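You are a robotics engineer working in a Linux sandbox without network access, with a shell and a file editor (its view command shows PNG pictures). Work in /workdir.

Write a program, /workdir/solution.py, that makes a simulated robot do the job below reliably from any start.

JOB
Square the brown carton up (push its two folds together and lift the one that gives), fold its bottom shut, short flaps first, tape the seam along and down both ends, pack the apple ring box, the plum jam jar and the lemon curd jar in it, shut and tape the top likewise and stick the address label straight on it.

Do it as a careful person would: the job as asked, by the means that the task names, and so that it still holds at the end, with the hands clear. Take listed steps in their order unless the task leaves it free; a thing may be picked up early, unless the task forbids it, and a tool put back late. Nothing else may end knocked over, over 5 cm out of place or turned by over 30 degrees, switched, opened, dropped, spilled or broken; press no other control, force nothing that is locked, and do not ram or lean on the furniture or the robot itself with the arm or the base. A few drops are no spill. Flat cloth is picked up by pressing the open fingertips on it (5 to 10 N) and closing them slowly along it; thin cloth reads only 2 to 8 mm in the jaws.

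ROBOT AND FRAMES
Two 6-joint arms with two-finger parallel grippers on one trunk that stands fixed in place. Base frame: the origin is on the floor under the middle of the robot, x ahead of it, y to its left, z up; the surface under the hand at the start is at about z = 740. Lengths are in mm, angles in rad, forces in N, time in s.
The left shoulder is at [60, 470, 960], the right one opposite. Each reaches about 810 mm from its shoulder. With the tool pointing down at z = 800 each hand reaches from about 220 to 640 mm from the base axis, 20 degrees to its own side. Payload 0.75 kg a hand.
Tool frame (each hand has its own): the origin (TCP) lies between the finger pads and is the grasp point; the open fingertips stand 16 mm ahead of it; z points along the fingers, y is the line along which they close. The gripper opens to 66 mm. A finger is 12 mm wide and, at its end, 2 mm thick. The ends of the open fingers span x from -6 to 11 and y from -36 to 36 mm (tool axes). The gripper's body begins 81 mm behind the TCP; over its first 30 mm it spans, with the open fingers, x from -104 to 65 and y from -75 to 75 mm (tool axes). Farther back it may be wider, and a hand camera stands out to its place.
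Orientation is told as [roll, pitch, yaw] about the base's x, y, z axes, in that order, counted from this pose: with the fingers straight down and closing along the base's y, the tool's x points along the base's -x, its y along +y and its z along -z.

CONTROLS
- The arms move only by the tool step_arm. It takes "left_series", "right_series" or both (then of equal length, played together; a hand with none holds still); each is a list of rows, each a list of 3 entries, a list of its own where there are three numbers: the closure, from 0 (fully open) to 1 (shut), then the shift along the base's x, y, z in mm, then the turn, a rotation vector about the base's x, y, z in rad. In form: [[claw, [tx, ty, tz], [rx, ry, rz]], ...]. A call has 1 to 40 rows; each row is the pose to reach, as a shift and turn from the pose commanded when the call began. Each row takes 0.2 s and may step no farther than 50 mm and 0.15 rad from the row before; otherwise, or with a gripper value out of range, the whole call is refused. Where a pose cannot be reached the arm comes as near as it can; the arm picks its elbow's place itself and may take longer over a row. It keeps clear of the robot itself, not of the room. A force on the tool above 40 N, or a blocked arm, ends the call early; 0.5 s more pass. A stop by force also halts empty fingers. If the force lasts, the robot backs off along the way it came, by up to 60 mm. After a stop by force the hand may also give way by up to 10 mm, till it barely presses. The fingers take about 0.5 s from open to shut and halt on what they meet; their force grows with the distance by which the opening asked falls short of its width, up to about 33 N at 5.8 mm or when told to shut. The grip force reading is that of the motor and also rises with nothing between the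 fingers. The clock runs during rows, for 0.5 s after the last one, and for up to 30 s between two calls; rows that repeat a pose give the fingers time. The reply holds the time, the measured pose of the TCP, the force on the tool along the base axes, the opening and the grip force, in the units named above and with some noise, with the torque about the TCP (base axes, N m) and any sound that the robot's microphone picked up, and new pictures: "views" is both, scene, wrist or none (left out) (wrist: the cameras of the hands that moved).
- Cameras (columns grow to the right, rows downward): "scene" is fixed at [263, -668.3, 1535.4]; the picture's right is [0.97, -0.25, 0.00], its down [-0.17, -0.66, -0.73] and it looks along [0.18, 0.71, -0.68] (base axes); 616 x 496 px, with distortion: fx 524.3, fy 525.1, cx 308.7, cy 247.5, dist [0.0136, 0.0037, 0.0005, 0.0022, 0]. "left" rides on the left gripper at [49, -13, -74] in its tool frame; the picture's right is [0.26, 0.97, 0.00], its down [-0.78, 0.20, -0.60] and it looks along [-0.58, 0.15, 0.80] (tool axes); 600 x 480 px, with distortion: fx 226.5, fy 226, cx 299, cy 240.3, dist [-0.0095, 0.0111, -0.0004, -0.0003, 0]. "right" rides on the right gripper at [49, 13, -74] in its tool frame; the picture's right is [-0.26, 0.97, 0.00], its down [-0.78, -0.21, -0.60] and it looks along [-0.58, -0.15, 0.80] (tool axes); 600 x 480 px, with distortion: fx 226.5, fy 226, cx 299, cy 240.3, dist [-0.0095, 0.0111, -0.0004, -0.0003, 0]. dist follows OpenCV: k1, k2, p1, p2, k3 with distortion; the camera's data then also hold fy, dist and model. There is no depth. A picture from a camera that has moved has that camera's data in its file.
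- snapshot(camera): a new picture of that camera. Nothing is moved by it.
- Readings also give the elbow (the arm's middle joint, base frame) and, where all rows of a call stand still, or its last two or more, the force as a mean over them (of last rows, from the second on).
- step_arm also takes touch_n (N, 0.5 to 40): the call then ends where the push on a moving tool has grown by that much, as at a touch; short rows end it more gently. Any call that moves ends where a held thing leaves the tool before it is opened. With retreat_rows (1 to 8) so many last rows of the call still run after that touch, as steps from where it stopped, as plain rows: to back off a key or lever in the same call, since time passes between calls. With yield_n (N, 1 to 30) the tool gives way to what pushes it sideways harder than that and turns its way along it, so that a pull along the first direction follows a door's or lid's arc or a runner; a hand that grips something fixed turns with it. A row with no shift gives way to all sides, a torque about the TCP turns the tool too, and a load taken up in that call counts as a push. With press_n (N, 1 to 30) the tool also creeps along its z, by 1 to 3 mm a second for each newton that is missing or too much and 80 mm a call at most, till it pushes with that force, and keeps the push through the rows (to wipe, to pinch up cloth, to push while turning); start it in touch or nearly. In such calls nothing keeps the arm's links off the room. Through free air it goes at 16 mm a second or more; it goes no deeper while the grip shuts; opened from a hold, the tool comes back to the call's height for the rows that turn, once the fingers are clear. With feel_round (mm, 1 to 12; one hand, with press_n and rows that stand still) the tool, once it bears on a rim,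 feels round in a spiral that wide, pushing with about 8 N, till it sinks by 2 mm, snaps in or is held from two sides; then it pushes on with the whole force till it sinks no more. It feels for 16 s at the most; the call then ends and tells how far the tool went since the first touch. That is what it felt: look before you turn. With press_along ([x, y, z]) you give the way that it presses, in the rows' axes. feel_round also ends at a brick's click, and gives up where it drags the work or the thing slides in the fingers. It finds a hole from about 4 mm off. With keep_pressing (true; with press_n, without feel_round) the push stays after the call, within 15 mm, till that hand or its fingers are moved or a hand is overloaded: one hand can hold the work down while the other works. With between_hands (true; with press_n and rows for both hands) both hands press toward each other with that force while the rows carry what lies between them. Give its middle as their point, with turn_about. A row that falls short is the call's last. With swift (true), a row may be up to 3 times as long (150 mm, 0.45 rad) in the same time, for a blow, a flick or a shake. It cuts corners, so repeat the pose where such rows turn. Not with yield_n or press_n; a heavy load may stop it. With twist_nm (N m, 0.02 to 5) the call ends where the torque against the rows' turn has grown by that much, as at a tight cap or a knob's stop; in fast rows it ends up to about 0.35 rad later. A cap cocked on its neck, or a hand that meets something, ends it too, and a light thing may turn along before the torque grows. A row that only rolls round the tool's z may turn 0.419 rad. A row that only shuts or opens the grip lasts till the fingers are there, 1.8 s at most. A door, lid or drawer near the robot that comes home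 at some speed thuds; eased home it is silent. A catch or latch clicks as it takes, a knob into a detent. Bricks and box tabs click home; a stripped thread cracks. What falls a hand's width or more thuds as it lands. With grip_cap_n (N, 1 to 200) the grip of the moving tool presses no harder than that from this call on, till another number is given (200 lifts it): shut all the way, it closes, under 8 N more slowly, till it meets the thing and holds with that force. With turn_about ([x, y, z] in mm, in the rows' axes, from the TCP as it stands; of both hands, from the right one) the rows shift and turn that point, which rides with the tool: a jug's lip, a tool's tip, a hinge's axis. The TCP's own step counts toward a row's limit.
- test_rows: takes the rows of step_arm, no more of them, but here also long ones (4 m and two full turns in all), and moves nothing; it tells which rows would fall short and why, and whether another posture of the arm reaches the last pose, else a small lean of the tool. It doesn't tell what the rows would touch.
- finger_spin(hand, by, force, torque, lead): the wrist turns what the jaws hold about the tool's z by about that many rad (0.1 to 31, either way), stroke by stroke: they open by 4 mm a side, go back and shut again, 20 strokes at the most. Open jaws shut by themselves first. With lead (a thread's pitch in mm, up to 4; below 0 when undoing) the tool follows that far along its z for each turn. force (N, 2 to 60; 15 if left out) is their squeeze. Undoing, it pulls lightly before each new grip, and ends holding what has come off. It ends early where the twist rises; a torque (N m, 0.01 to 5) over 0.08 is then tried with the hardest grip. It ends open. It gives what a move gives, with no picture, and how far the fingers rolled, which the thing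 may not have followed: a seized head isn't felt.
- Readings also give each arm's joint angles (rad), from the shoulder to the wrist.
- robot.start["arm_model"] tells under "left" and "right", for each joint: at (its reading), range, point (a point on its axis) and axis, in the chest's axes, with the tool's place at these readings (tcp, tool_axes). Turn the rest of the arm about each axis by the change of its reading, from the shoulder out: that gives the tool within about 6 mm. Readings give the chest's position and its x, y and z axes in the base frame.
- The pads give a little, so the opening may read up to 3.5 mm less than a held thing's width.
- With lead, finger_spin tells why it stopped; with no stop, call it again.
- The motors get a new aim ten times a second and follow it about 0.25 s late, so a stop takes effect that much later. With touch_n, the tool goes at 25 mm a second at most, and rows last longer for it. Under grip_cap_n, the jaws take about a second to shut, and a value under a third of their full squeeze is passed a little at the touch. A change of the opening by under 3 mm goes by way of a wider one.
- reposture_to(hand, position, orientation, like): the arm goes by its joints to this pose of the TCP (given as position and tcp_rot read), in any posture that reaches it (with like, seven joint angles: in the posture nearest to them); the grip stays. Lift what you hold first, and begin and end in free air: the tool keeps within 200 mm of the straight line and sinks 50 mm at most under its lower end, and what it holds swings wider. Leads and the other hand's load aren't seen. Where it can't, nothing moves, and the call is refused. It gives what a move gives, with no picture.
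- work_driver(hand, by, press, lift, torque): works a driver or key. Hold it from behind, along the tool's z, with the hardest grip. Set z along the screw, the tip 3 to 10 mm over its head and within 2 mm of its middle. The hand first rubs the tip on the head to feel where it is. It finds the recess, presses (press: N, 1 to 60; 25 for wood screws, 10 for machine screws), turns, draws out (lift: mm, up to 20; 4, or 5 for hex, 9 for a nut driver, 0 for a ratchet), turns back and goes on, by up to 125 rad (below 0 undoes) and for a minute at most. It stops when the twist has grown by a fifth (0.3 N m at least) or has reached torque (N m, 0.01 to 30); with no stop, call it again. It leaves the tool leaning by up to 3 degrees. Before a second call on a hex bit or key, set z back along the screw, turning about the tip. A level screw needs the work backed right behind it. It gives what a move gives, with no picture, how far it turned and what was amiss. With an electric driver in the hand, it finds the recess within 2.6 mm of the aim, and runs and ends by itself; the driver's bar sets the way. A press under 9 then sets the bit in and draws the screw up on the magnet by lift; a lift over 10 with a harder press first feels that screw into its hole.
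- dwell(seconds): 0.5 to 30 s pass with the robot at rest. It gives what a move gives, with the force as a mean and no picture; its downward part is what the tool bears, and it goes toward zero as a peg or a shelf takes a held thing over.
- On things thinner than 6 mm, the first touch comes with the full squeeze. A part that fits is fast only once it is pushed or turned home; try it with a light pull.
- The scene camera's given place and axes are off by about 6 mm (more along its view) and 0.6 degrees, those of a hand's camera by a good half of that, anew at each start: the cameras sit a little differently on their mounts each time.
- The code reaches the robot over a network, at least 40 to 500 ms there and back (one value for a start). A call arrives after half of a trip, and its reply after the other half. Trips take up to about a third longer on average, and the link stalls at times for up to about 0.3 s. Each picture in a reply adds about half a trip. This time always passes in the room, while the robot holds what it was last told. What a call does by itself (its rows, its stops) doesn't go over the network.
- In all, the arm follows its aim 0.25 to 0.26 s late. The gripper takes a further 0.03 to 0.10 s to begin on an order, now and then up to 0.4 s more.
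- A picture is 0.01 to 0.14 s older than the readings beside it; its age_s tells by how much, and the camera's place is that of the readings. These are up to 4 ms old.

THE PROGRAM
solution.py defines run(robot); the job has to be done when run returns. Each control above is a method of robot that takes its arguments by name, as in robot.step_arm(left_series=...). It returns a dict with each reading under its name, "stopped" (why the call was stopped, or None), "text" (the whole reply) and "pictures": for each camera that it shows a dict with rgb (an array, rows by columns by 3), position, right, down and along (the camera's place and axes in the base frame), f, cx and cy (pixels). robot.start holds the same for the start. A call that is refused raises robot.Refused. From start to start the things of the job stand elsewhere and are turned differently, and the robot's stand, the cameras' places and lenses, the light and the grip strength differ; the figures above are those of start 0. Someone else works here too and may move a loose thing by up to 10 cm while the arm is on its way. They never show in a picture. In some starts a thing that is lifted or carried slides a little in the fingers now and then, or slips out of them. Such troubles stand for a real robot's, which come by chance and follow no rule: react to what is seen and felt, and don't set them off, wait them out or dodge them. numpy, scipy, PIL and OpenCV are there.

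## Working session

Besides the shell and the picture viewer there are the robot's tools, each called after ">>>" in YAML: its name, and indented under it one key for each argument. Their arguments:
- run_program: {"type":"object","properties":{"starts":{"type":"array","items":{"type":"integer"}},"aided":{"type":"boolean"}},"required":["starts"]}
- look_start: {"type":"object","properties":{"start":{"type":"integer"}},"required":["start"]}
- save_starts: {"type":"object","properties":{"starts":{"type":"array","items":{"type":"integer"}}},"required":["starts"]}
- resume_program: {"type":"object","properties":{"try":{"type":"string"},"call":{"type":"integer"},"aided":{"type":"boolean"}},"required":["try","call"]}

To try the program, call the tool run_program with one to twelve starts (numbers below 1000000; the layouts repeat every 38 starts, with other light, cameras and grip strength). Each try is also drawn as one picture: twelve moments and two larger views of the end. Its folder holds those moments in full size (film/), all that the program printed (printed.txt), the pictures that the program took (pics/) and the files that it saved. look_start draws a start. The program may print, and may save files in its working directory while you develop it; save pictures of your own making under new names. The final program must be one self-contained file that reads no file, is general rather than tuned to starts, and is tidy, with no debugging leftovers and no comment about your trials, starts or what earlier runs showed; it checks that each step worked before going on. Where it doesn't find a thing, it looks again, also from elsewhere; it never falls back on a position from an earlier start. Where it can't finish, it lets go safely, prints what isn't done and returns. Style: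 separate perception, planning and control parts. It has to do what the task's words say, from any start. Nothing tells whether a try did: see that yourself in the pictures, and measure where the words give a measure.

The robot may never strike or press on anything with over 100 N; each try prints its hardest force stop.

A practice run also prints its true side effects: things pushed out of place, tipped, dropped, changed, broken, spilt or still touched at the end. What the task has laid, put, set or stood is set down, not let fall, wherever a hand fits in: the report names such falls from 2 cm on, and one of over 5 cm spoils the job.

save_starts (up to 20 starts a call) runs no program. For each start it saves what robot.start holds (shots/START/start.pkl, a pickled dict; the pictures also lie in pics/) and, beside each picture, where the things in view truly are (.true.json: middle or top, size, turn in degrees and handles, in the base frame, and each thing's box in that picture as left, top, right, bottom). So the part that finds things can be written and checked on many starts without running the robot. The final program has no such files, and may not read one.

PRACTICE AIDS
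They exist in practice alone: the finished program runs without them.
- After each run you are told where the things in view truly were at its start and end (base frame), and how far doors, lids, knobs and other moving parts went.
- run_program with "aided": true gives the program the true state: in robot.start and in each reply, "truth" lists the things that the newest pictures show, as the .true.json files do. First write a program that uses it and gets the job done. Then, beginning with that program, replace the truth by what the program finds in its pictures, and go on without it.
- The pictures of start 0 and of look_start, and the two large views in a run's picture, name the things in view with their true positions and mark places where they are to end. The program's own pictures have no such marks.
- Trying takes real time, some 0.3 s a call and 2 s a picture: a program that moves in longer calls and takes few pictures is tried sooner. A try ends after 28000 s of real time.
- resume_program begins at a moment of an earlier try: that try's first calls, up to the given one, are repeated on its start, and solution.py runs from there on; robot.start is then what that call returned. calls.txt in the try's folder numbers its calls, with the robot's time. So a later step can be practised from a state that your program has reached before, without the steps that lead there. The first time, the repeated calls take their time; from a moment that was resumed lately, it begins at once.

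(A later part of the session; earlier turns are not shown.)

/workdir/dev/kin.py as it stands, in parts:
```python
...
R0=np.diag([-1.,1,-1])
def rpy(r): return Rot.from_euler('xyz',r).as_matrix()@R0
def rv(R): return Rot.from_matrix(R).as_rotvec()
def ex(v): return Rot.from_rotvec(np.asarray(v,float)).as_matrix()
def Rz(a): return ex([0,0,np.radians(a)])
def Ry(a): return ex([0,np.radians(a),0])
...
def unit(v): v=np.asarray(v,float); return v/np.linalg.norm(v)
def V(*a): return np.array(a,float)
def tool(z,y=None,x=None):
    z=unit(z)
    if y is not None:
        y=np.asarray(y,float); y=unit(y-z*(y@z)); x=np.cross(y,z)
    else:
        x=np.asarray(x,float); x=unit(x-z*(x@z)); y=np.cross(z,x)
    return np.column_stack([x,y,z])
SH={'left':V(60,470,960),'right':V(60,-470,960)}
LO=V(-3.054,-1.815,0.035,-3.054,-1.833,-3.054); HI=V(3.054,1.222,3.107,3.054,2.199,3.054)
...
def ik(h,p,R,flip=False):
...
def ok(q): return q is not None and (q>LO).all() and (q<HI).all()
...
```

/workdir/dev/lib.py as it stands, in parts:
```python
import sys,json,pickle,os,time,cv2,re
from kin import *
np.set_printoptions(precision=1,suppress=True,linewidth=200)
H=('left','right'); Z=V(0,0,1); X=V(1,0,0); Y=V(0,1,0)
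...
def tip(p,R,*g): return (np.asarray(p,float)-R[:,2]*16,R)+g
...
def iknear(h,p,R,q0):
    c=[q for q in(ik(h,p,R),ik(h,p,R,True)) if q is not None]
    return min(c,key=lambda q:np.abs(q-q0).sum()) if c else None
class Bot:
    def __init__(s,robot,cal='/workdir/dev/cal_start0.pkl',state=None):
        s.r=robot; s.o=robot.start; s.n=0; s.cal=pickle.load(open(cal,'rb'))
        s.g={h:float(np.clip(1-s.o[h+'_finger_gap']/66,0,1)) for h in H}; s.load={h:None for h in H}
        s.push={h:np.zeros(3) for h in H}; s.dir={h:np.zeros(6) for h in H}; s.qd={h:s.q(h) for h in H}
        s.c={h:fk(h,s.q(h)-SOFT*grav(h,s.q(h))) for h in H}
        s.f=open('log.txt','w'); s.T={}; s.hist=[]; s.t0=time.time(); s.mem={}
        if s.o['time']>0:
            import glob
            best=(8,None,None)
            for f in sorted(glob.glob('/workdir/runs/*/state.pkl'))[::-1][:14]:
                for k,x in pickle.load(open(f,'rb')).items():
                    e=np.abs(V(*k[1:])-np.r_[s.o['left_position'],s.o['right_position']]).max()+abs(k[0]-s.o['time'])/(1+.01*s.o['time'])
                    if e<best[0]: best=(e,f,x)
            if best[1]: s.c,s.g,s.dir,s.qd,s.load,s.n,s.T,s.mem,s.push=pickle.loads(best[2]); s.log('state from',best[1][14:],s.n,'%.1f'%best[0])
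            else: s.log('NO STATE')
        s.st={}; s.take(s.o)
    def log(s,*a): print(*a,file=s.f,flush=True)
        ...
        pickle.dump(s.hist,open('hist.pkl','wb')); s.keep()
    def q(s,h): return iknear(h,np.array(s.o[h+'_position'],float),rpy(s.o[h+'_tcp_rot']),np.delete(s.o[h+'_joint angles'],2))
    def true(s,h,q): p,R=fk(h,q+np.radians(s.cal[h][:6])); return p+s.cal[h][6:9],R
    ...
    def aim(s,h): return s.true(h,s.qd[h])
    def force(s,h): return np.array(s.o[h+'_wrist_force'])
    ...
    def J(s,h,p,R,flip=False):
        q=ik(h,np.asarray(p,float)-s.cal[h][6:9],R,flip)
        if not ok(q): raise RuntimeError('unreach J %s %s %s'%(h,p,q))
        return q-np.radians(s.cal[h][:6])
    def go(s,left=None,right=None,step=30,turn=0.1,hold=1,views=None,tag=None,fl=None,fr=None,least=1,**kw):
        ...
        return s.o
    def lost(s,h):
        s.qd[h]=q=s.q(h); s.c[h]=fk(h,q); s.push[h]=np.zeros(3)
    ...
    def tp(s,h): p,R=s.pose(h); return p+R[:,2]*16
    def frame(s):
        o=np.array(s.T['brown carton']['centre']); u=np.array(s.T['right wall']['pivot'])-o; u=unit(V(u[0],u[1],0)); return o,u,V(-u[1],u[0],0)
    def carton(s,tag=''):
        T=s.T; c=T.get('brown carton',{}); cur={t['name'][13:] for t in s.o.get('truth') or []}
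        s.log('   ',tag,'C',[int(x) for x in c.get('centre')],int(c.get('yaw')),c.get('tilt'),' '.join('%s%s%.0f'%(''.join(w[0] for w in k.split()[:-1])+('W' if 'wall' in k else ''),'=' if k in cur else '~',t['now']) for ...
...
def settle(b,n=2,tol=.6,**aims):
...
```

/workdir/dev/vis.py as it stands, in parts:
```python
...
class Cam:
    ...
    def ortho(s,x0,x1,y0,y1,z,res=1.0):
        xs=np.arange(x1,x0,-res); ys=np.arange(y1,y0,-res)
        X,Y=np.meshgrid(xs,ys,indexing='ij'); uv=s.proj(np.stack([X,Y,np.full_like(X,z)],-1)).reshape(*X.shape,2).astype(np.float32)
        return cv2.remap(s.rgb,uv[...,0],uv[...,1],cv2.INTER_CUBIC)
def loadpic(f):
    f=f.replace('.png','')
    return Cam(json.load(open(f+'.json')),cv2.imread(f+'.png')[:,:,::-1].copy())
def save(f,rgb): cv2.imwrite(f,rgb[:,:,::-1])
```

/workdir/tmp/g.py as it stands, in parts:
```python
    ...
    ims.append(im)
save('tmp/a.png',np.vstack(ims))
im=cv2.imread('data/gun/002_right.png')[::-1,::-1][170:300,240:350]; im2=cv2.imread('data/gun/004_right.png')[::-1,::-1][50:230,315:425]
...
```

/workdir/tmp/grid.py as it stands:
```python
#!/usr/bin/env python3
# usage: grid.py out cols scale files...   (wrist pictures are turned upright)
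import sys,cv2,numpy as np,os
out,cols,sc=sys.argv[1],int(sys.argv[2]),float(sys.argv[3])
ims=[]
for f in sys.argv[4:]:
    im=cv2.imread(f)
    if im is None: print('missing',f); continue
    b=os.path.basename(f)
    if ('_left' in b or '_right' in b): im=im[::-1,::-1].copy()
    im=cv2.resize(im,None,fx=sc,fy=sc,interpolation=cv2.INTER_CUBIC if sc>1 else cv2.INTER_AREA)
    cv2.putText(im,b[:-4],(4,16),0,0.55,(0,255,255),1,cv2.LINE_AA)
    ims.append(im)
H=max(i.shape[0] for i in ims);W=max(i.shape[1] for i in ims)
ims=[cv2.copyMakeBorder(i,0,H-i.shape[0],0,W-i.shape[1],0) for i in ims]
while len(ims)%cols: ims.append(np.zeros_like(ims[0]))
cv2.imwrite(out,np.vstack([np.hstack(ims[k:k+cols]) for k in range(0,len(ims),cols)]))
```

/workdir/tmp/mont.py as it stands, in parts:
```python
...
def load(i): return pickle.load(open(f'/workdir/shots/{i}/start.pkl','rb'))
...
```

>>> resume_program:
  try: "025_start0"
  call: 16
  aided: true

```text
start 0: the program ran to its end; ended at 296 s after 32 calls; force stops 0; side effects: none; picture: runs/027_start0/film.png
truly, at the start (base frame, mm): brown carton middle [465.0, -14.0, 744.0], turned -89.0 degrees; apple ring box middle [408.0, 199.0, 771.0], turned 111.0 degrees; brown carton inside top [422.0, -15.0, 825.0], turned -89.0 degrees; plum jam jar middle [296.0, 109.0, 775.0], turned 28.0 degrees; lemon curd jar middle [309.0, 197.0, 775.0], turned 20.0 degrees; address label middle [569.0, 248.0, 815.0], turned -124.0 degrees; brown carton left bottom flap middle [379.0, 9.0, 750.0], turned to 0.0 degrees (shut 90.0, open 0.0); brown carton front bottom flap middle [376.0, -16.0, 744.0], turned to 0.0 degrees (shut 90.0, open 0.0); brown carton back bottom flap middle [379.0, -176.0, 753.0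], turned to 0.0 degrees (shut 90.0, open 0.0); brown carton left wall middle [464.0, 11.0, 750.0], turned to 2.0 degrees (shut 90.0, open 0.0); brown carton right bottom flap middle [383.0, -201.0, 747.0], turned to -0.0 degrees (shut 90.0, open 0.0); brown carton back wall middle [467.0, -174.0, 753.0], turned to 178.0 degrees (shut 90.0, open 0.0); brown carton right wall middle [468.0, -199.0, 747.0], turned to 2.0 degrees (shut 90.0, open 0.0); brown carton left top flap middle [549.0, 13.0, 750.0], turned to 0.0 degrees (shut 90.0, open 0.0); brown carton front top flap middle [553.0, -12.0, 744.0], turned to 0.0 degrees (shut 90.0, open 0.0); brown carton back top flap middle [556.0, -172.0, 753.0], turned to 0.0 degrees (shut 90.0, open 0.0)
truly, at the end (base frame, mm): brown carton middle [458.0, -18.0, 744.0], turned -89.0 degrees; apple ring box middle [407.0, 201.0, 771.0], turned 110.0 degrees; brown carton inside top [416.0, -19.0, 825.0], turned -89.0 degrees; plum jam jar middle [296.0, 109.0, 775.0], turned 28.0 degrees; lemon curd jar middle [309.0, 197.0, 775.0], turned 20.0 degrees; address label middle [569.0, 248.0, 815.0], turned -124.0 degrees; brown carton left wall middle [456.0, 65.0, 823.0], turned to 73.0 degrees (shut 90.0, open 0.0); brown carton left top flap middle [541.0, 67.0, 823.0], turned to 0.0 degrees (shut 90.0, open 0.0); brown carton left bottom flap middle [371.0, 64.0, 823.0], turned to 0.0 degrees (shut 90.0, open 0.0); brown carton back wall middle [459.0, -65.0, 900.0], turned to 107.0 degrees (shut 90.0, open 0.0); brown carton right wall middle [460.0, -149.0, 822.0], turned to 73.0 degrees (shut 90.0, open 0.0); brown carton right top flap middle [545.0, -147.0, 821.0], turned to 0.0 degrees (shut 90.0, open 0.0);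 brown carton back top flap middle [547.0, -63.0, 900.0], turned to 0.0 degrees (shut 90.0, open 0.0); brown carton right bottom flap middle [375.0, -150.0, 821.0], turned to 0.0 degrees (shut 90.0, open 0.0); brown carton back bottom flap middle [370.0, -67.0, 900.0], turned to 0.0 degrees (shut 90.0, open 0.0); brown carton front top flap middle [547.0, -17.0, 744.0], turned to 0.3 degrees (shut 90.0, open 0.0)
truly, parts that move: brown carton left bottom flap turns from 90 (shut) to 0 (open) degrees: 0 at the start, 0 to 0 on the way, 0 at the end; brown carton front bottom flap turns from 90 (shut) to 0 (open) degrees: 0 at the start, 0 to 0.2 on the way, 0.1 at the end; brown carton back bottom flap turns from 90 (shut) to 0 (open) degrees: 0 at the start, 0 to 0 on the way, 0 at the end; brown carton left wall turns from 90 (shut) to 0 (open) degrees: 2 at the start, 2 to 135 on the way, 73 at the end; brown carton right bottom flap turns from 90 (shut) to 0 (open) degrees: -0 at the start, -0 to -0 on the way, 0 at the end; brown carton back wall turns from 90 (shut) to 0 (open) degrees: 178 at the start, 45 to 178 on the way, 107 at the end; brown carton right wall turns from 90 (shut) to 0 (open) degrees: 2 at the start, 2 to 135 on the way, 73 at the end; brown carton left top flap turns from 90 (shut) to 0 (open) degrees: 0 at the start, 0 to 0 on the way, 0 at the end
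```

```bash
cd /workdir; R=$(tmp/L); cat $R/log.txt
```

```text
state from 025_start0/state.pkl 16 1.4
#18 a120 t 64.4 L [463.   5. 921.] [ 6. -1.  2.] R [ 463. -183.  888.] [ 6.  1. -1.] th 122.7 [460.0, -54.0, 833.0] 58
#19 a105 t 66.4 L [466.  35. 896.] [ 5. -1.  0.] R [ 466. -203.  876.] [ 4.  1. -2.] th 103.8 [462.0, -39.0, 820.0] 47
#20 a90 t 68.7 L [462.  58. 863.] [ 0. -0.  0.] R [ 465. -223.  871.] [ 5.  1. -2.] th 65.0 [459.0, -30.0, 803.0] 35
#21 a70 t 71.8 L [461.  62. 858.] [ 0. -0.  1.] R [ 467. -279.  834.] [-1. -0.  1.] th 64.8 [459.0, -28.0, 800.0] 33
#21 rest t 71.8 L [461.  62. 858.] [ 0. -0.  1.] R [ 467. -279.  834.] [-1. -0.  1.] th 64.8 [459.0, -28.0, 800.0] 33
#22 rest t 82.6 L [461.  63. 855.] [0. 1. 1.] R [ 466. -280.  833.] [-1.  0.  1.] th 64.8 [459.0, -27.0, 799.0] 32
[ 465. -252.  831.]
#23 a64 t 84.2 L [461.  64. 854.] [ 2. -1.  1.] R [ 466. -268.  825.] [-4. -1.  1.] th 64.8 [459.0, -27.0, 799.0] 32
#24 a72 t 86.0 L [461.  55. 866.] [0. 3. 1.] R [ 466. -247.  842.] [-3. -7.  1.] th 73.8 [459.0, -32.0, 805.0] 36
#25 a105 t 88.7 L [459.  26. 898.] [2. 2. 0.] R [ 465. -196.  885.] [ 1. -4.  2.] th 110.1 [458.0, -46.0, 821.0] 48
#26 a120 t 90.7 L [457.  -1. 920.] [-1.  5.  3.] R [ 463. -178.  893.] [-2. -4.  5.] th 127.1 [457.0, -60.0, 832.0] 58
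#27 a130 t 92.5 L [458. -17. 929.] [-3.  7.  2.] R [ 463. -170.  895.] [ 1. -4.  6.] th 135.0 [457.0, -68.0, 836.0] 63
#30 a120 t 155.9 L [460.   3. 920.] [ 5. -1.  2.] R [ 463. -180.  889.] [ 1. -1.  1.] th 124.4 [457.0, -55.0, 832.0] 58
#31 a105 t 157.9 L [462.  33. 896.] [ 5. -1.  0.] R [ 467. -202.  879.] [4. 0. 1.] th 105.1 [459.0, -41.0, 821.0] 47
#32 a90 t 160.1 L [463.  59. 862.] [0. 1. 0.] R [ 465. -223.  870.] [ 5.  2. -2.] th 84.9 [460.0, -31.0, 802.0] 34
#33 a70 t 163.1 L [462.  62. 858.] [ 1. -0.  2.] R [ 469. -279.  835.] [0. 1. 1.] th 65.8 [460.0, -30.0, 800.0] 32
#33 rest t 163.1 L [462.  62. 858.] [ 1. -0.  2.] R [ 469. -279.  835.] [0. 1. 1.] th 65.8 [460.0, -30.0, 800.0] 32
#34 rest t 173.9 L [461.  63. 855.] [-0. -0.  2.] R [ 467. -279.  833.] [ 0. -1.  1.] th 65.8 [460.0, -29.0, 799.0] 32
[ 465. -252.  835.]
#35 a65 t 175.6 L [462.  64. 853.] [ 0. -0.  1.] R [ 467. -266.  828.] [-4. -1.  2.] th 65.8 [460.0, -29.0, 798.0] 31
#36 a73 t 177.4 L [458.  51. 865.] [ 0.  2. -2.] R [ 465. -239.  842.] [-1. -3. -0.] th 79.2 [458.0, -36.0, 804.0] 35
#37 a105 t 180.0 L [455.  22. 897.] [ 1.  2. -1.] R [ 459. -191.  880.] [ 0. -2. -2.] th 113.0 [456.0, -51.0, 821.0] 47
#38 a120 t 182.0 L [448.  -7. 918.] [-4.  6.  2.] R [ 456. -173.  887.] [-5. -2.  1.] th 131.0 [452.0, -69.0, 831.0] 56
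#39 a130 t 183.8 L [455. -19. 928.] [-5.  8.  1.] R [ 460. -172.  889.] [ 2. -4.  0.] th 135.0 [455.0, -71.0, 836.0] 62
#43 a120 t 277.9 L [456.   2. 914.] [ 3. -2. -2.] R [ 461. -182.  884.] [ 0. -0. -4.] th 124.2 [455.0, -60.0, 829.0] 55
#44 a105 t 279.9 L [458.  31. 889.] [ 6. -4. -2.] R [ 466. -201.  876.] [ 4.  1. -2.] th 105.5 [458.0, -45.0, 817.0] 44
#45 a90 t 282.1 L [463.  59. 863.] [ 1. -1.  2.] R [ 465. -223.  869.] [ 4.  1. -2.] th 73.0 [458.0, -18.0, 744.0] 0
#46 a70 t 285.1 L [461.  62. 857.] [ 0. -0.  2.] R [ 467. -279.  835.] [ 0. -0.  1.] th 73.0 [458.0, -18.0, 744.0] 0
#46 rest t 285.1 L [461.  62. 857.] [ 0. -0.  2.] R [ 467. -279.  835.] [ 0. -0.  1.] th 73.0 [458.0, -18.0, 744.0] 0
#47 rest t 295.9 L [461.  63. 855.] [-1. -0.  0.] R [ 466. -280.  833.] [-1. -0.  2.] th 73.0 [458.0, -18.0, 744.0] 0
```

```bash
cd /workdir
cat > tmp/lay.py <<'E'
import sys; sys.path.insert(0,'/workdir/dev')
from vis import *
import pickle
ims=[]
for n in range(38):
    T={}
    for f in glob.glob(f'shots/{n}/pics/*.true.json'):
        for t in json.load(open(f))['things']: T[t['name']]=t
    c=loadpic(f'shots/{n}/pics/000_scene'); res=5
    im=c.ortho(180,860,-720,480,742,res).copy()
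    def px(p): return np.array([(480-p[1])/res,(860-p[0])/res])
    for k,t in T.items():
        if 'size' in t and 'centre' in t:
            R=Rz(t['yaw']); s=np.array(t['size'])/2; P=[px(np.array(t['centre'])+R@V(a*s[0],b*s[1],0)) for a,b in((1,1),(1,-1),(-1,-1),(-1,1))]
            cv2.polylines(im,[np.round(P).astype(np.int32)],True,(255,0,0) if 'gun' in k else (0,0,255),1)
    cv2.drawMarker(im,tuple(px((400,-150)).astype(int)),(255,255,255),0,8)
    cv2.putText(im,str(n),(2,12),0,.45,(255,255,0)); ims.append(im)
ims+=[ims[0]*0]*2
save('tmp/a.png',np.vstack([np.hstack(ims[k:k+5]) for k in range(0,40,5)]))
E
python3 tmp/lay.py
```

```text
(no output)
```

View /workdir/tmp/a.png

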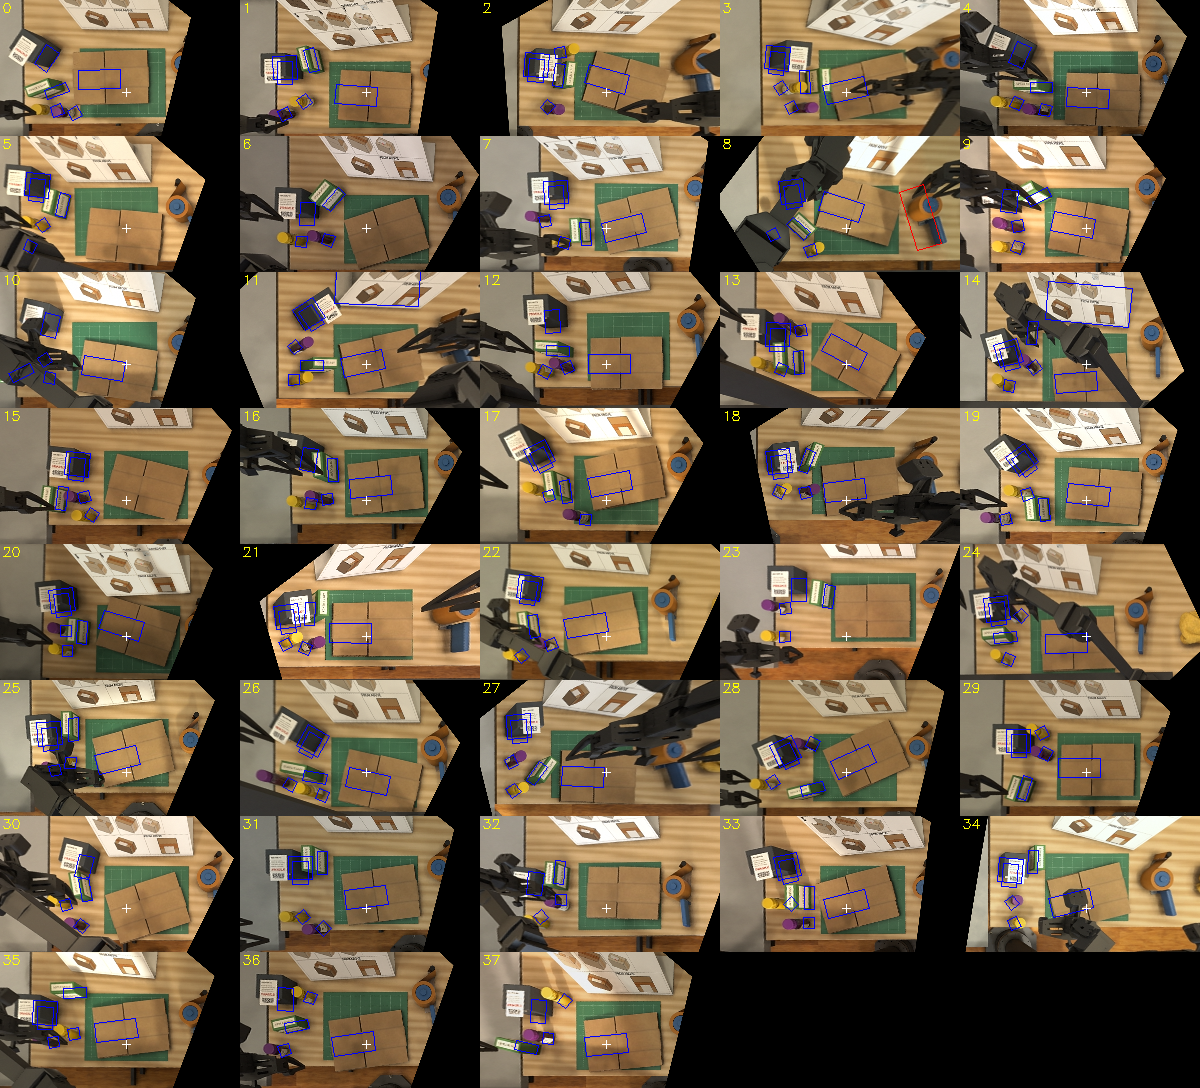

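```bash
cd /workdir
cat > dev/fake.py <<'E'
import sys,pickle,os,importlib
sys.path.insert(0,'/workdir/dev')
from lib import *
class Fake:
    "perfect-tracking stand-in: checks rows and IK offline"
    class Refused(Exception): pass
    def __init__(s,start):
        s.start=start; s.o=dict(start); s.q={h:np.delete(start[h+'_joint angles'],2) for h in H}; s.p={h:(np.array(start[h+'_position'],float),rpy(start[h+'_tcp_rot'])) for h in H}; s.t=0
    def rep(s):
        o=dict(s.o); o.update(time=s.t,stopped=None,text='',pictures={})
        for h in H: o[h+'_position']=list(s.p[h][0]); o[h+'_tcp_rot']=list(Rot.from_matrix(s.p[h][1]@R0).as_euler('xyz')); o[h+'_joint angles']=list(np.insert(s.q[h],2,0))
        return o
    def step_arm(s,**k):
        for h in H:
            if h+'_series' not in k: continue
            p0,R0_=s.p[h]
            for g,d,r in k[h+'_series']:
                p,R=p0+d,ex(r)@R0_; q=iknear(h,p,R,s.q[h])
                if np.linalg.norm(p-s.p[h][0])>50 or np.linalg.norm(rv(R@s.p[h][1].T))>.15: print('!! row too long',h,p)
                if not ok(q): print('!! unreachable',h,p,q); continue
                if np.abs(q-s.q[h]).max()>.3: print('!! joint jump',h,p.round(),np.degrees(q-s.q[h]).round())
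                s.q[h]=q; s.p[h]=(p,R)
        s.t+=.2*len(k.get('left_series') or k['right_series'])+.7
        return s.rep()
    def dwell(s,seconds): s.t+=seconds; return s.rep()
    def snapshot(s,camera): return s.rep()
E
cat > dev/job.py <<'E'
from lib import *
def lean(a,t): t=np.radians(t); return tool(a*np.sin(t)-Z*np.cos(t),y=np.cross(Z,a))
def st(b,t):
    T=b.T; b.log('#%d'%b.n,t,'L',b.tp('left').round(),b.force('left').round(),'R',b.tp('right').round(),b.force('right').round(),'th',T['left wall']['now'],T['brown carton']['centre'],T['brown carton']['yaw'],T['brown carton']['tilt'])
def qs(b): b.log('   q',*[np.degrees(b.qd[h]).round() for h in H])
def square(b,spot):
    def th(): return b.T['left wall']['now']
    for n,dz in enumerate((0,1.5,-1.5,3,0)):
        o,u,v=b.frame(); o[2]=742
        def dirn(a): return u*np.cos(np.radians(a))+Z*np.sin(np.radians(a))
        L=o-u*105; Rf=o+u*265; zr=8.9+dz-2.1
        if n==0: b.go(left=[tip(L-u*16+Z*150,lean(u,10),.4)],right=[tip(Rf+u*16+Z*150,lean(-u,20),.4)],hold=3)
        b.go(left=tip(L-u*14+Z*20,lean(u,15)),right=tip(Rf+u*12+Z*20,lean(-u,40)),fl=0*u,fr=0*u,hold=2)
        a=tip(Rf+u*8+Z*zr,lean(-u,40))
        b.go(left=tip(L-u*6-Z*4,lean(u,15)),right=a,step=6); settle(b,right=a)
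        b.go(left=tip(L-u*3-Z*4,lean(u,15)),right=(b.aim('right')[0]-u*6,),fl=u*6,fr=-u*8,least=4,step=6)
        for ph,f in ((4,12),(8,16),(12,19)):
            b.go(right=tip(L+dirn(ph)*372+Z*zr,lean(-u,40)),fl=u*f*.7,fr=-dirn(ph)*f,step=8); st(b,'p%d'%ph)
            if th()>5: break
        if th()>5 or b.fake: break
        b.go(right=tip(Rf+u*2+Z*(zr+2),lean(-u,40)),fl=u*5,fr=-u*7,step=8)
    else: return
    o,u,v=b.frame(); o[2]=742; piv=o+u*105
    def hold(piv,u,a,ph,f,tl,tr,**k):
        def dirn(a): return u*np.cos(np.radians(a))+Z*np.sin(np.radians(a))
        l=piv+210*dirn(180-ph); r=piv+160*dirn(a-ph); d=unit(l-r)
        b.go(left=tip(l+d*5,lean(u,tl)),right=tip(r-d*4+Z*1,lean(-u,tr)),fl=-d*f,fr=d*f,step=10,**k); st(b,'a%d/%d'%(a,ph))
    for k in ((35,3,10,15,40),(50,10,9,18,35),(70,27,7,23,35),(100,43,6,42,38),(135,58,8,58,46)): hold(piv,u,*k)
    u1=-Y; p1=V(spot[0],spot[1]+80,742)
    hold(piv+Z*20,u,135,58,8,58,46); hold(p1+Z*20,u1,135,58,8,58,46); hold(p1,u1,135,58,8,58,46,views='scene')
    for k in ((120,70,3,60,42),(110,85,2,60,38),(105,95,2,60,35),(102,100,1,60,35)): hold(p1,u1,*k)
    l=p1+210*V(0,np.cos(np.radians(65)),np.sin(np.radians(65)))
    b.go(left=[tip(p1+Z*210+Y*5,lean(u1,60)),tip(l+Y*15+Z*15,lean(u1,60))],right=[(b.aim('right')[0]-Y*20+Z*20,)],fl=0*Y,fr=0*Y,step=10,views='scene'); st(b,'lying')
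def clamp(c,phi,gap,t=65):
    G=Ry(phi-90); return dict(left=tip(c+Y*gap[0],G@lean(-Y,t)),right=tip(c-Y*gap[1],G@lean(Y,t)))
def turn(b,c0,c1,lift,open0=(20,20),t1=65,f=7):
    """c0,c1: clamp centre before and after"""
    k=clamp(c0+Z*40,0,(80+open0[0]+15,80+open0[1]+15))
    b.go(left=[(None,None,.1),b.J('left',*k['left'],flip=True)],right=[(b.aim('right')[0]+Z*100,None,.1),b.J('right',*k['right'],flip=True)]); qs(b)
    b.go(**clamp(c0,0,(80+open0[0],80+open0[1])),step=15)
    b.go(**clamp(c0,0,(82,82)),step=8); st(b,'near')
    b.go(**clamp(c0,0,(82,82)),fl=-Y*f,fr=Y*f,least=4,views='scene'); st(b,'clamped')
    top=max(c0[2],c1[2])+lift
    W=[clamp(V(c0[0],c0[1],top),0,(82,82))]+[clamp(V(*(c0+(c1-c0)*a/90)[:2],top),a,(82,82),65+(t1-65)*a/90) for a in range(10,91,10)]
    b.go(**{h:[w[h] for w in W] for h in H},step=12,views='scene'); st(b,'turned'); qs(b)
    b.go(**clamp(c1,90,(82,82),t1),step=6); st(b,'down')
    b.go(**clamp(c1,90,(82,82),t1),fl=0*Y,fr=0*Y,least=3)
    b.go(**clamp(c1,90,(110,110),t1),step=8,views='scene'); st(b,'free')
def run(robot):
    b=Bot(robot); b.fake=not hasattr(robot,'reposture_to'); spot=V(410,-170,742)
    square(b,spot)
    turn(b,spot+V(-20,0,145),spot+V(40,0,148),45,open0=(75,20))
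    b.carton()
if __name__=='__main__':
    from fake import Fake
    os.chdir('/workdir/tmp'); s=pickle.load(open('/workdir/shots/0/start.pkl','rb')); s['truth']=json.load(open('/workdir/shots/0/pics/000_scene.true.json'))['things']
    try: run(Fake(s))
    finally: print(os.popen('grep " q " log.txt; tail -n 2 log.txt').read())
E
python3 dev/job.py
```

```text
!! joint jump left [481.  87. 854.] [  0.   0.   1.  40.  -5. -43.]
!! joint jump left [485.  88. 856.] [  0.   0.   1. -38.  -4.  35.]
!! joint jump right [ 493. -410.  813.] [ -1.   0.   1.  55.  -5. -58.]
!! joint jump right [ 499. -414.  816.] [ -1.   0.   1. -43.  -4.  41.]
   q [ 48.  32. 116. -19. -57. -83.] [ -2.  22. 144. -70. -85. -73.]
   q [  42.   46.   64. -106.  -42.   84.] [   4.   21.  109. -110.  -72.   57.]
#30 free L [452. -62. 908.] [-0. -0.  0.] R [ 451. -279.  883.] [-0. -0.  0.] th 2.0 [465.0, -14.0, 744.0] -89.0 0
     C [465, -14, 744] -89 0 lW=2 rW=2
```

```bash
cd /workdir; python3 - <<'E'
import json,glob
seen={}
for n in range(38):
    for f in glob.glob(f'shots/{n}/pics/*.true.json'):
        for t in json.load(open(f))['things']:
            if not any(k in t['name'] for k in ('carton','jar','apple','address')): seen.setdefault(t['name'],{})[n]=t
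for k,v in seen.items():
    print(k,len(v))
    for n,t in list(v.items())[:8]: print('   ',n,t.get('centre'),t.get('size'),t.get('yaw'),t.get('tilt'),t.get('foot_top_z'))
E
```

```text
label feeder 26
    1 [523.0, 258.0, 777.0] [120.0, 118.0, 75.0] -89.0 0 [740.0, 815.0]
    2 [537.0, 199.0, 777.0] [120.0, 118.0, 75.0] -94.0 0 [740.0, 815.0]
    3 [572.0, 194.0, 777.0] [120.0, 118.0, 75.0] -96.0 0 [740.0, 815.0]
    5 [617.0, 295.0, 777.0] [120.0, 118.0, 75.0] -96.0 0 [740.0, 815.0]
    7 [580.0, 102.0, 777.0] [120.0, 118.0, 75.0] -87.0 0 [740.0, 815.0]
    8 [585.0, 122.0, 777.0] [120.0, 118.0, 75.0] -82.0 0 [740.0, 815.0]
    11 [654.0, 139.0, 777.0] [120.0, 118.0, 75.0] -57.0 0 [740.0, 815.0]
    13 [549.0, 193.0, 777.0] [120.0, 118.0, 75.0] -92.0 0 [740.0, 815.0]
blue tape gun 1
    8 [453.0, -519.0, 769.0] [307.0, 125.0, 58.0] 17.0 0 [740.0, 798.0]
leaflet 2
    11 [792.0, -205.0, 873.0] [420.0, 193.0, 265.0] -92.0 0 [740.0, 1005.0]
    14 [701.0, -161.0, 873.0] [420.0, 193.0, 265.0] -95.0 0 [740.0, 1005.0]
```

```bash
cd /workdir; cat > dev/plan.py <<'E'
from kin import *
def _rot(axis,a):
    c,s=np.cos(a),np.sin(a); M=np.zeros((len(a),3,3)); i,j=(0,1) if axis==2 else (2,0)
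    M[:,axis,axis]=1; M[:,i,i]=c; M[:,j,j]=c; M[:,i,j]=-s; M[:,j,i]=s; return M
def hand_balls(h,gap):
    g=gap/2; m=-1 if h=='left' else 1
    B=[(0,0,-180,30),(0,0,-140,30),(0,0,-100,30),(-80,0,-120,33),(-45,0,-118,20),(52,13*m,-79,19)]
    for s in(1,-1): B+=[(0,58*s,-93,25),(0,30*s,-93,25),(0,(g+10)*s,-55,26),(1,(g+7)*s,-27,18),(2,(g+4)*s,-6,11),(2.7,(g+1)*s,10,6.5)]
    return np.array(B,float)
def balls(h,Q,hand):
    Q=np.atleast_2d(Q); s=-1 if h=='left' else 1
    A=_rot(2,s*Q[:,0])@_rot(1,Q[:,1]); e=SH[h]+A@V(60,0,300); B=A@_rot(1,Q[:,2]); w=e+B[:,:,2]*300
    C=B@_rot(2,s*Q[:,3])@_rot(1,Q[:,4])@_rot(2,s*Q[:,5]); p=w+C[:,:,2]*200
    k=np.linspace(0,1,7)[None,:,None]; arm=np.concatenate([e[:,None]+k*(w-e)[:,None],SH[h]+k[:,3:6]*(e-SH[h])[:,None]],1)
    return np.concatenate([arm,p[:,None]+np.einsum('nij,kj->nki',C,hand[:,:3])],1),np.r_[np.full(10,38.),hand[:,3]]
def box(c,size,yaw=0): return np.asarray(c,float),np.asarray(size,float)/2,Rz(yaw)
def slab(x0,x1,y0,y1,z1): return box(V(x0+x1,y0+y1,z1)/2,V(x1-x0,y1-y0,z1))
def clearance(h,Q,hand,boxes,other=None):
    P,r=balls(h,Q,hand); d=np.full(len(P),1e3)
    for c,half,R in boxes:
        e=np.abs((P-c)@R)-half; d=np.minimum(d,(np.linalg.norm(np.maximum(e,0),axis=2)+np.minimum(e.max(2),0)-r).min(1))
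    if other is not None: d=np.minimum(d,(np.linalg.norm(P[:,:,None]-other[0],axis=3)-r[:,None]-other[1]-10).min((1,2)))
    return d
WEIGHT=V(500,450,350,200,200,110)
def route(h,q0,q1,hand,boxes,other=None,margin=25):
    m0,m1=np.minimum(clearance(h,np.array([q0,q1]),hand,boxes,other)-1,margin)
    def free(a,b):
        Q=np.linspace(a,b,2+int(np.linalg.norm((b-a)*WEIGHT)/12))
        need=np.minimum(margin,np.minimum(m0+.12*np.linalg.norm((Q-q0)*WEIGHT,axis=1),m1+.12*np.linalg.norm((Q-q1)*WEIGHT,axis=1)))
        return (clearance(h,Q,hand,boxes,other)>=need).all()
    if free(q0,q1): return [q1]
    rng=np.random.default_rng(0); cost=lambda W:sum(np.linalg.norm((a-b)*WEIGHT) for a,b in zip(W,W[1:]))
    for spread in(60,120,200,300):
        N=np.array([q0+(q1-q0)*t for t in rng.choice([0,0,.25,.5,.75,1,1],160)])+rng.normal(size=(160,6))*spread/WEIGHT
        N=N[((N>LO+.15)&(N<HI-.15)).all(1)]; N=N[clearance(h,N,hand,boxes,other)>margin]
        A=[q for q in N if free(q0,q)]; B=[q for q in N if free(q,q1)]
        for W in sorted(([q0,a,b,q1] for a in A for b in B),key=cost)[:150]:
            if free(W[1],W[2]): return W[2:] if W[1] is W[2] else W[1:]
    raise RuntimeError('no route')
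E
python3 - <<'E'
import re
s=open('/workdir/dev/lib.py').read()
s=s.replace("from kin import *","from plan import *",1)
s=s.replace("    def lost(s,h):",'''    def shape(s,h,g=None):
        B=hand_balls(h,66*(1-(s.g[h] if g is None else g))); x=s.mem.get('held',{}).get(h)
        return B if x is None else np.vstack([B,x])
    def path(s,h,goal,boxes,flip=None,g=None,oq=None,margin=25):
        "joint route to a true pose (p,R); flip None = nearest branch"
        off=np.radians(s.cal[h][:6]); q0=s.qd[h]+off; oh=H[1-H.index(h)]
        C=[q for q in(ik(h,goal[0]-s.cal[h][6:9],goal[1],f) for f in((False,True) if flip is None else (flip,))) if ok(q)]
        if not C: raise RuntimeError('unreach path %s %s'%(h,goal[0]))
        q1=min(C,key=lambda q:np.linalg.norm((q-q0)*WEIGHT))
        P,r=balls(oh,(s.qd[oh] if oq is None else oq)+np.radians(s.cal[oh][:6]),s.shape(oh))
        boxes=[(c-s.cal[h][6:9],a,R) for c,a,R in boxes]
        W=route(h,q0,q1,s.shape(h,g),boxes,(P[0],r),margin)
        s.log('   route',h,len(W),np.degrees(q1).round(),'clr',clearance(h,q1,s.shape(h,g),boxes,(P[0],r)).round())
        return ([] if g is None else [(None,None,g)])+[q-off for q in W]
    def move(s,h,goal,boxes,flip=None,g=None,margin=25,**k): return s.go(**{h:s.path(h,goal,boxes,flip,g,margin=margin)},**{'step':40,'turn':.13,**k})
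    def lost(s,h):''')
open('/workdir/dev/lib.py','w').write(s)
s=open('/workdir/dev/job.py').read()
old=s[s.index("    b.go(left=[(None,None,.1)"):s.index("    b.go(**clamp(c0,0,(80+open0[0],80")]
s=s.replace(old,'''    for h in H: b.move(h,k[h],ROOM+[body],flip=True,g=.1)
''').replace("def turn(b,c0,c1,lift,","def turn(b,c0,c1,lift,body,").replace("45,open0=(75,20))","45,box(spot+V(0,35,105),(256,230,210)),open0=(75,20))")
s=s.replace("def square(","ROOM=[slab(0,900,-900,600,742),slab(-300,200,-600,600,835),slab(250,700,30,400,815),slab(300,680,-600,-400,800),slab(660,900,-400,100,850),slab(700,900,-400,100,1005)]\ndef square(")
open('/workdir/dev/job.py','w').write(s)
E
sed -i 's/grep " q "/grep -E " q |route"/' dev/job.py; time python3 dev/job.py
```

```text
!! joint jump right [ 534. -447.  855.] [ -0.   1.   1. -33.  -5.  30.]
   route left 3 [ 49.  32. 116. -19. -59. -80.] clr [20.]
   route right 3 [ -3.  22. 144. -68. -85. -77.] clr [35.]
   q [  42.   46.   64. -106.  -42.   84.] [   4.   21.  109. -110.  -72.   57.]
#31 free L [452. -62. 908.] [-0. -0.  0.] R [ 451. -279.  883.] [-0. -0.  0.] th 2.0 [465.0, -14.0, 744.0] -89.0 0
     C [465, -14, 744] -89 0 lW=2 rW=2

real	0m3.343s
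user	0m2.228s
sys	0m0.281s
```

```bash
cd /workdir; dev/mk.sh job; cat dev/mk.sh
```

```text
#!/bin/bash
# dev wrapper: solution.py imports the experiment
cp /workdir/dev/$1.py /tmp/_e.py
(echo "import sys; sys.path.insert(0,'/workdir/dev')"; cat /workdir/dev/$1.py) > /workdir/solution.py
echo ${2:-0} > /workdir/tmp/counter
```

>>> run_program:
  starts: [0]
  aided: true

```text
start 0: the program ran to its end; ended at 75 s after 29 calls; force stops 0; side effects: none; picture: runs/028_start0/film.png
truly, at the start (base frame, mm): brown carton middle [465.0, -14.0, 744.0], turned -89.0 degrees; apple ring box middle [408.0, 199.0, 771.0], turned 111.0 degrees; brown carton inside top [422.0, -15.0, 825.0], turned -89.0 degrees; plum jam jar middle [296.0, 109.0, 775.0], turned 28.0 degrees; lemon curd jar middle [309.0, 197.0, 775.0], turned 20.0 degrees; address label middle [569.0, 248.0, 815.0], turned -124.0 degrees; brown carton left bottom flap middle [379.0, 9.0, 750.0], turned to 0.0 degrees (shut 90.0, open 0.0); brown carton front bottom flap middle [376.0, -16.0, 744.0], turned to 0.0 degrees (shut 90.0, open 0.0); brown carton back bottom flap middle [379.0, -176.0, 753.0], turned to 0.0 degrees (shut 90.0, open 0.0); brown carton left wall middle [464.0, 11.0, 750.0], turned to 2.0 degrees (shut 90.0, open 0.0); brown carton right bottom flap middle [383.0, -201.0, 747.0], turned to -0.0 degrees (shut 90.0, open 0.0); brown carton back wall middle [467.0, -174.0, 753.0], turned to 178.0 degrees (shut 90.0, open 0.0); brown carton right wall middle [468.0, -199.0, 747.0], turned to 2.0 degrees (shut 90.0, open 0.0); brown carton left top flap middle [549.0, 13.0, 750.0], turned to 0.0 degrees (shut 90.0, open 0.0); brown carton front top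 flap middle [553.0, -12.0, 744.0], turned to 0.0 degrees (shut 90.0, open 0.0); brown carton back top flap middle [556.0, -172.0, 753.0], turned to 0.0 degrees (shut 90.0, open 0.0)
truly, at the end (base frame, mm): brown carton middle [432.0, -27.0, 744.0], turned -87.0 degrees; apple ring box middle [407.0, 201.0, 771.0], turned 110.0 degrees; brown carton inside top [390.0, -29.0, 825.0], turned -87.0 degrees; plum jam jar middle [295.0, 109.0, 775.0], turned 28.0 degrees; lemon curd jar middle [309.0, 197.0, 775.0], turned 20.0 degrees; address label middle [569.0, 248.0, 815.0], turned -124.0 degrees; brown carton back wall middle [437.0, -134.0, 866.0], turned to 132.1 degrees (shut 90.0, open 0.0); brown carton back top flap middle [525.0, -130.0, 866.0], turned to 0.0 degrees (shut 90.0, open 0.0); brown carton left wall middle [429.0, 26.0, 806.0], turned to 47.9 degrees (shut 90.0, open 0.0); brown carton left top flap middle [514.0, 30.0, 806.0], turned to 0.0 degrees (shut 90.0, open 0.0); brown carton right wall middle [439.0, -187.0, 804.0], turned to 47.9 degrees (shut 90.0, open 0.0); brown carton back bottom flap middle [348.0, -138.0, 866.0], turned to 0.6 degrees (shut 90.0, open 0.0); brown carton left bottom flap middle [344.0, 21.0, 806.0], turned to 0.9 degrees (shut 90.0, open 0.0); brown carton right top flap middle [524.0, -182.0, 804.0], turned to 0.9 degrees (shut 90.0, open 0.0); brown carton right bottom flap middle [354.0, -191.0, 804.0], turned to 0.7 degrees (shut 90.0, open 0.0); brown carton front bottom flap middle [343.0, -31.0, 744.0], turned to 0.8 degrees (shut 90.0, open 0.0)
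truly, parts that move: brown carton left bottom flap turns from 90 (shut) to 0 (open) degrees: 0 at the start, 0 to 0.9 on the way, 0.9 at the end; brown carton front bottom flap turns from 90 (shut) to 0 (open) degrees: 0 at the start, 0 to 1 on the way, 0.8 at the end; brown carton back bottom flap turns from 90 (shut) to 0 (open) degrees: 0 at the start, 0 to 0.6 on the way, 0.6 at the end; brown carton left wall turns from 90 (shut) to 0 (open) degrees: 2 at the start, 2 to 135 on the way, 47.9 at the end; brown carton right bottom flap turns from 90 (shut) to 0 (open) degrees: -0 at the start, -0 to 0.7 on the way, 0.7 at the end; brown carton back wall turns from 90 (shut) to 0 (open) degrees: 178 at the start, 45 to 178 on the way, 132.1 at the end; brown carton right wall turns from 90 (shut) to 0 (open) degrees: 2 at the start, 2 to 135 on the way, 47.9 at the end; brown carton left top flap turns from 90 (shut) to 0 (open) degrees: 0 at the start, 0 to 0 on the way, 0 at the end
```

```bash
cd /workdir; R=$(tmp/L); cat $R/log.txt; python3 tmp/grid.py tmp/a.png 3 .7 $(ls $R/pics/*scene.png | tail -5) $R/film/08*
```

```text
#7 p4 L [470.  97. 742.] [-4. 12.  7.] R [ 467. -277.  772.] [  2. -11.  -3.] th 6.2 [465.0, -12.0, 746.0] -89.0 2
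#8 a35/3 L [461. 100. 746.] [ 6.  5. -6.] R [ 468. -252.  829.] [  1. -10.  -0.] th 32.5 [461.0, -9.0, 745.0] -88.0 1
#9 a50/10 L [461.  94. 773.] [ 6.  5. -3.] R [ 470. -241.  849.] [ 1. -8.  2.] th 48.9 [460.0, -14.0, 759.0] -89.0 8
#10 a70/27 L [463.  72. 836.] [ 0.  6. -1.] R [ 470. -236.  856.] [ 1. -7.  3.] th 70.6 [461.0, -25.0, 790.0] -89.0 26
#11 a100/43 L [460.  35. 887.] [ 6. -0.  0.] R [ 469. -203.  882.] [ 1. -6.  3.] th 103.8 [460.0, -43.0, 816.0] -88.0 44
#12 a135/58 L [463.  -3. 919.] [-5. 14.  0.] R [ 468. -158.  899.] [ -4. -13.   5.] th 135.0 [462.0, -62.0, 832.0] -89.0 58
#13 a135/58 L [462.  -3. 938.] [ 0.  8. -2.] R [ 466. -157.  911.] [ 2. -8. -5.] th 135.0 [460.0, -58.0, 848.0] -89.0 60
#14 a135/58 L [407.  24. 938.] [ 5.  5. -1.] R [ 409. -130.  913.] [ 6. -5. -3.] th 135.0 [405.0, -32.0, 849.0] -90.0 60
#15 a135/58 L [407.  24. 923.] [-1. 12.  6.] R [ 409. -130.  898.] [  1. -11.   4.] th 135.0 [405.0, -31.0, 833.0] -90.0 60
#16 a120/70 L [404. -20. 944.] [-4.  2.  1.] R [ 407. -190.  868.] [1. 1. 0.] th 124.5 [404.0, -55.0, 843.0] -88.0 72
#17 a110/85 L [409. -69. 955.] [-5.  7.  2.] R [ 412. -238.  807.] [ 0. -3.  1.] th 111.9 [407.0, -75.0, 850.0] -102.0 88
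#18 a105/95 L [420. -97. 951.] [-4. 11.  0.] R [ 415. -256.  767.] [ 1. -5.  1.] th 129.6 [419.0, -43.0, 851.0] 89.0 119
#19 a102/100 L [ 428. -112.  953.] [-6. 13.  0.] R [ 417. -263.  748.] [-13. -14.  19.] th 135.0 [424.0, -41.0, 865.0] 90.0 131
#20 lying L [413.  13. 959.] [ 3. -3.  4.] R [ 409. -271.  763.] [ 3.  1. -4.] th 79.5 [407.0, -3.0, 848.0] -90.0 79
   route left 3 [ 49.  32. 116. -19. -59. -80.] clr [20.]
   route right 3 [ -3.  22. 144. -68. -85. -77.] clr [35.]
#24 near L [391. -88. 890.] [-2.  4.  3.] R [ 390. -253.  883.] [-2. -1.  2.] th 35.4 [433.0, -33.0, 744.0] -88.0 0
#25 clamped L [ 370. -102.  890.] [-2.  4.  2.] R [ 383. -241.  883.] [-0. -0.  2.] th 33.3 [432.0, -27.0, 744.0] -88.0 0
#26 turned L [ 423. -107.  940.] [-6.  4.  1.] R [ 439. -234.  934.] [-4. -1.  0.] th 47.9 [432.0, -27.0, 744.0] -87.0 0
   q [  42.   46.   64. -106.  -42.   84.] [   4.   21.  109. -110.  -72.   57.]
#27 down L [ 423. -108.  896.] [2. 0. 2.] R [ 440. -234.  889.] [ 1. -0.  2.] th 47.9 [432.0, -27.0, 744.0] -87.0 0
#29 free L [449. -61. 886.] [ 5. -6. -3.] R [ 447. -279.  886.] [1. 1. 0.] th 47.9 [432.0, -27.0, 744.0] -87.0 0
     C [432, -27, 744] -87 0 lW=48 rW=48
```

View /workdir/tmp/a.png

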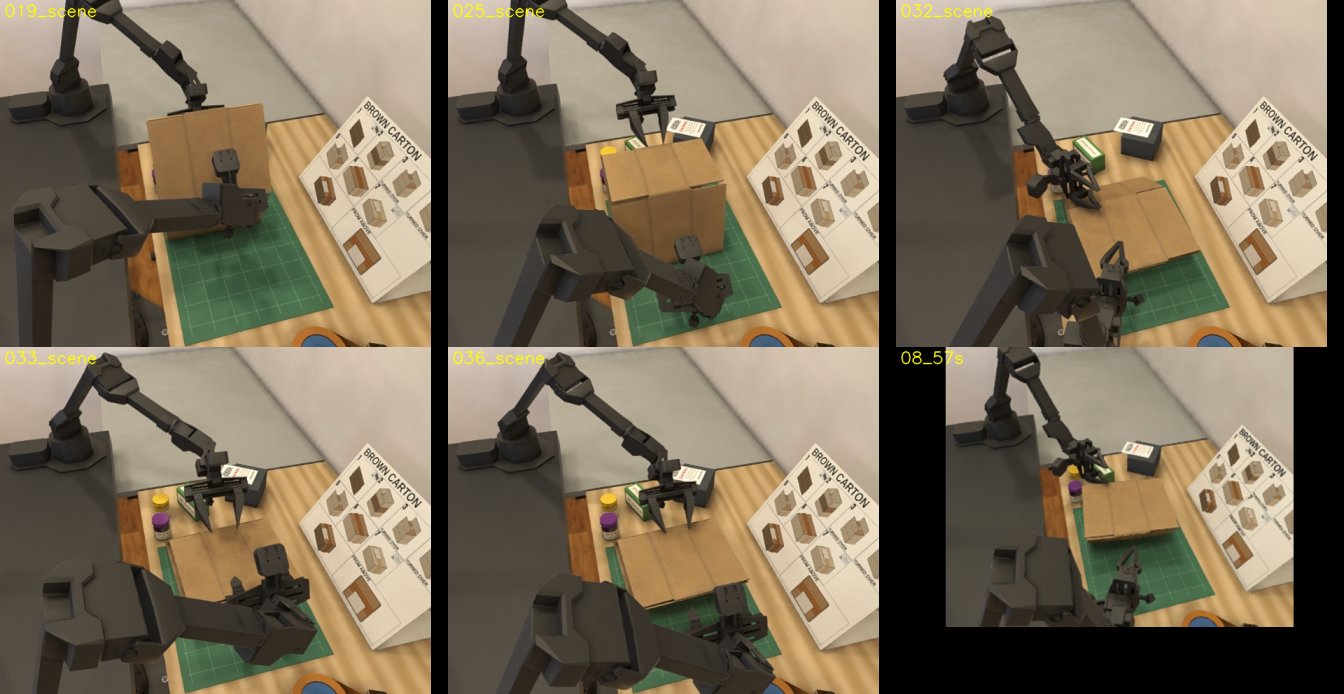

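```bash
cd /workdir; python3 - <<'E'
s=open('/workdir/dev/job.py').read()
old=s[s.index("    for k in ((120,70,3,60,42)"):s.index("def clamp(")]
s=s.replace(old,'''    for k in ((125,68,3,60,52),(110,75,2,60,55),(100,78,0,60,55)): hold(p1,u1,*k)
    b.go(right=[(b.aim('right')[0]-Y*35,)],step=10); st(b,'drop')
    b.go(left=[(b.aim('left')[0]+Y*35+Z*15,)],right=[(b.aim('right')[0]-Y*10+Z*60,)],step=10,views='scene'); st(b,'lying')
''')
open('/workdir/dev/job.py','w').write(s)
E
python3 dev/job.py; dev/mk.sh job
```

```text
!! joint jump left [486.  95. 916.] [  1.   3.   1.  79.  -8. -84.]
!! joint jump left [490.  92. 913.] [  1.   1.   1. -70.  -6.  65.]
!! joint jump right [ 514. -493.  857.] [  0.   1.   1. -23.  -5.  21.]
   route left 3 [ 49.  32. 116. -19. -59. -80.] clr [20.]
   route right 3 [ -3.  22. 144. -68. -85. -77.] clr [35.]
   q [  42.   46.   64. -106.  -42.   84.] [   4.   21.  109. -110.  -72.   57.]
#31 free L [452. -62. 908.] [-0. -0.  0.] R [ 451. -279.  883.] [-0. -0.  0.] th 2.0 [465.0, -14.0, 744.0] -89.0 0
     C [465, -14, 744] -89 0 lW=2 rW=2
```

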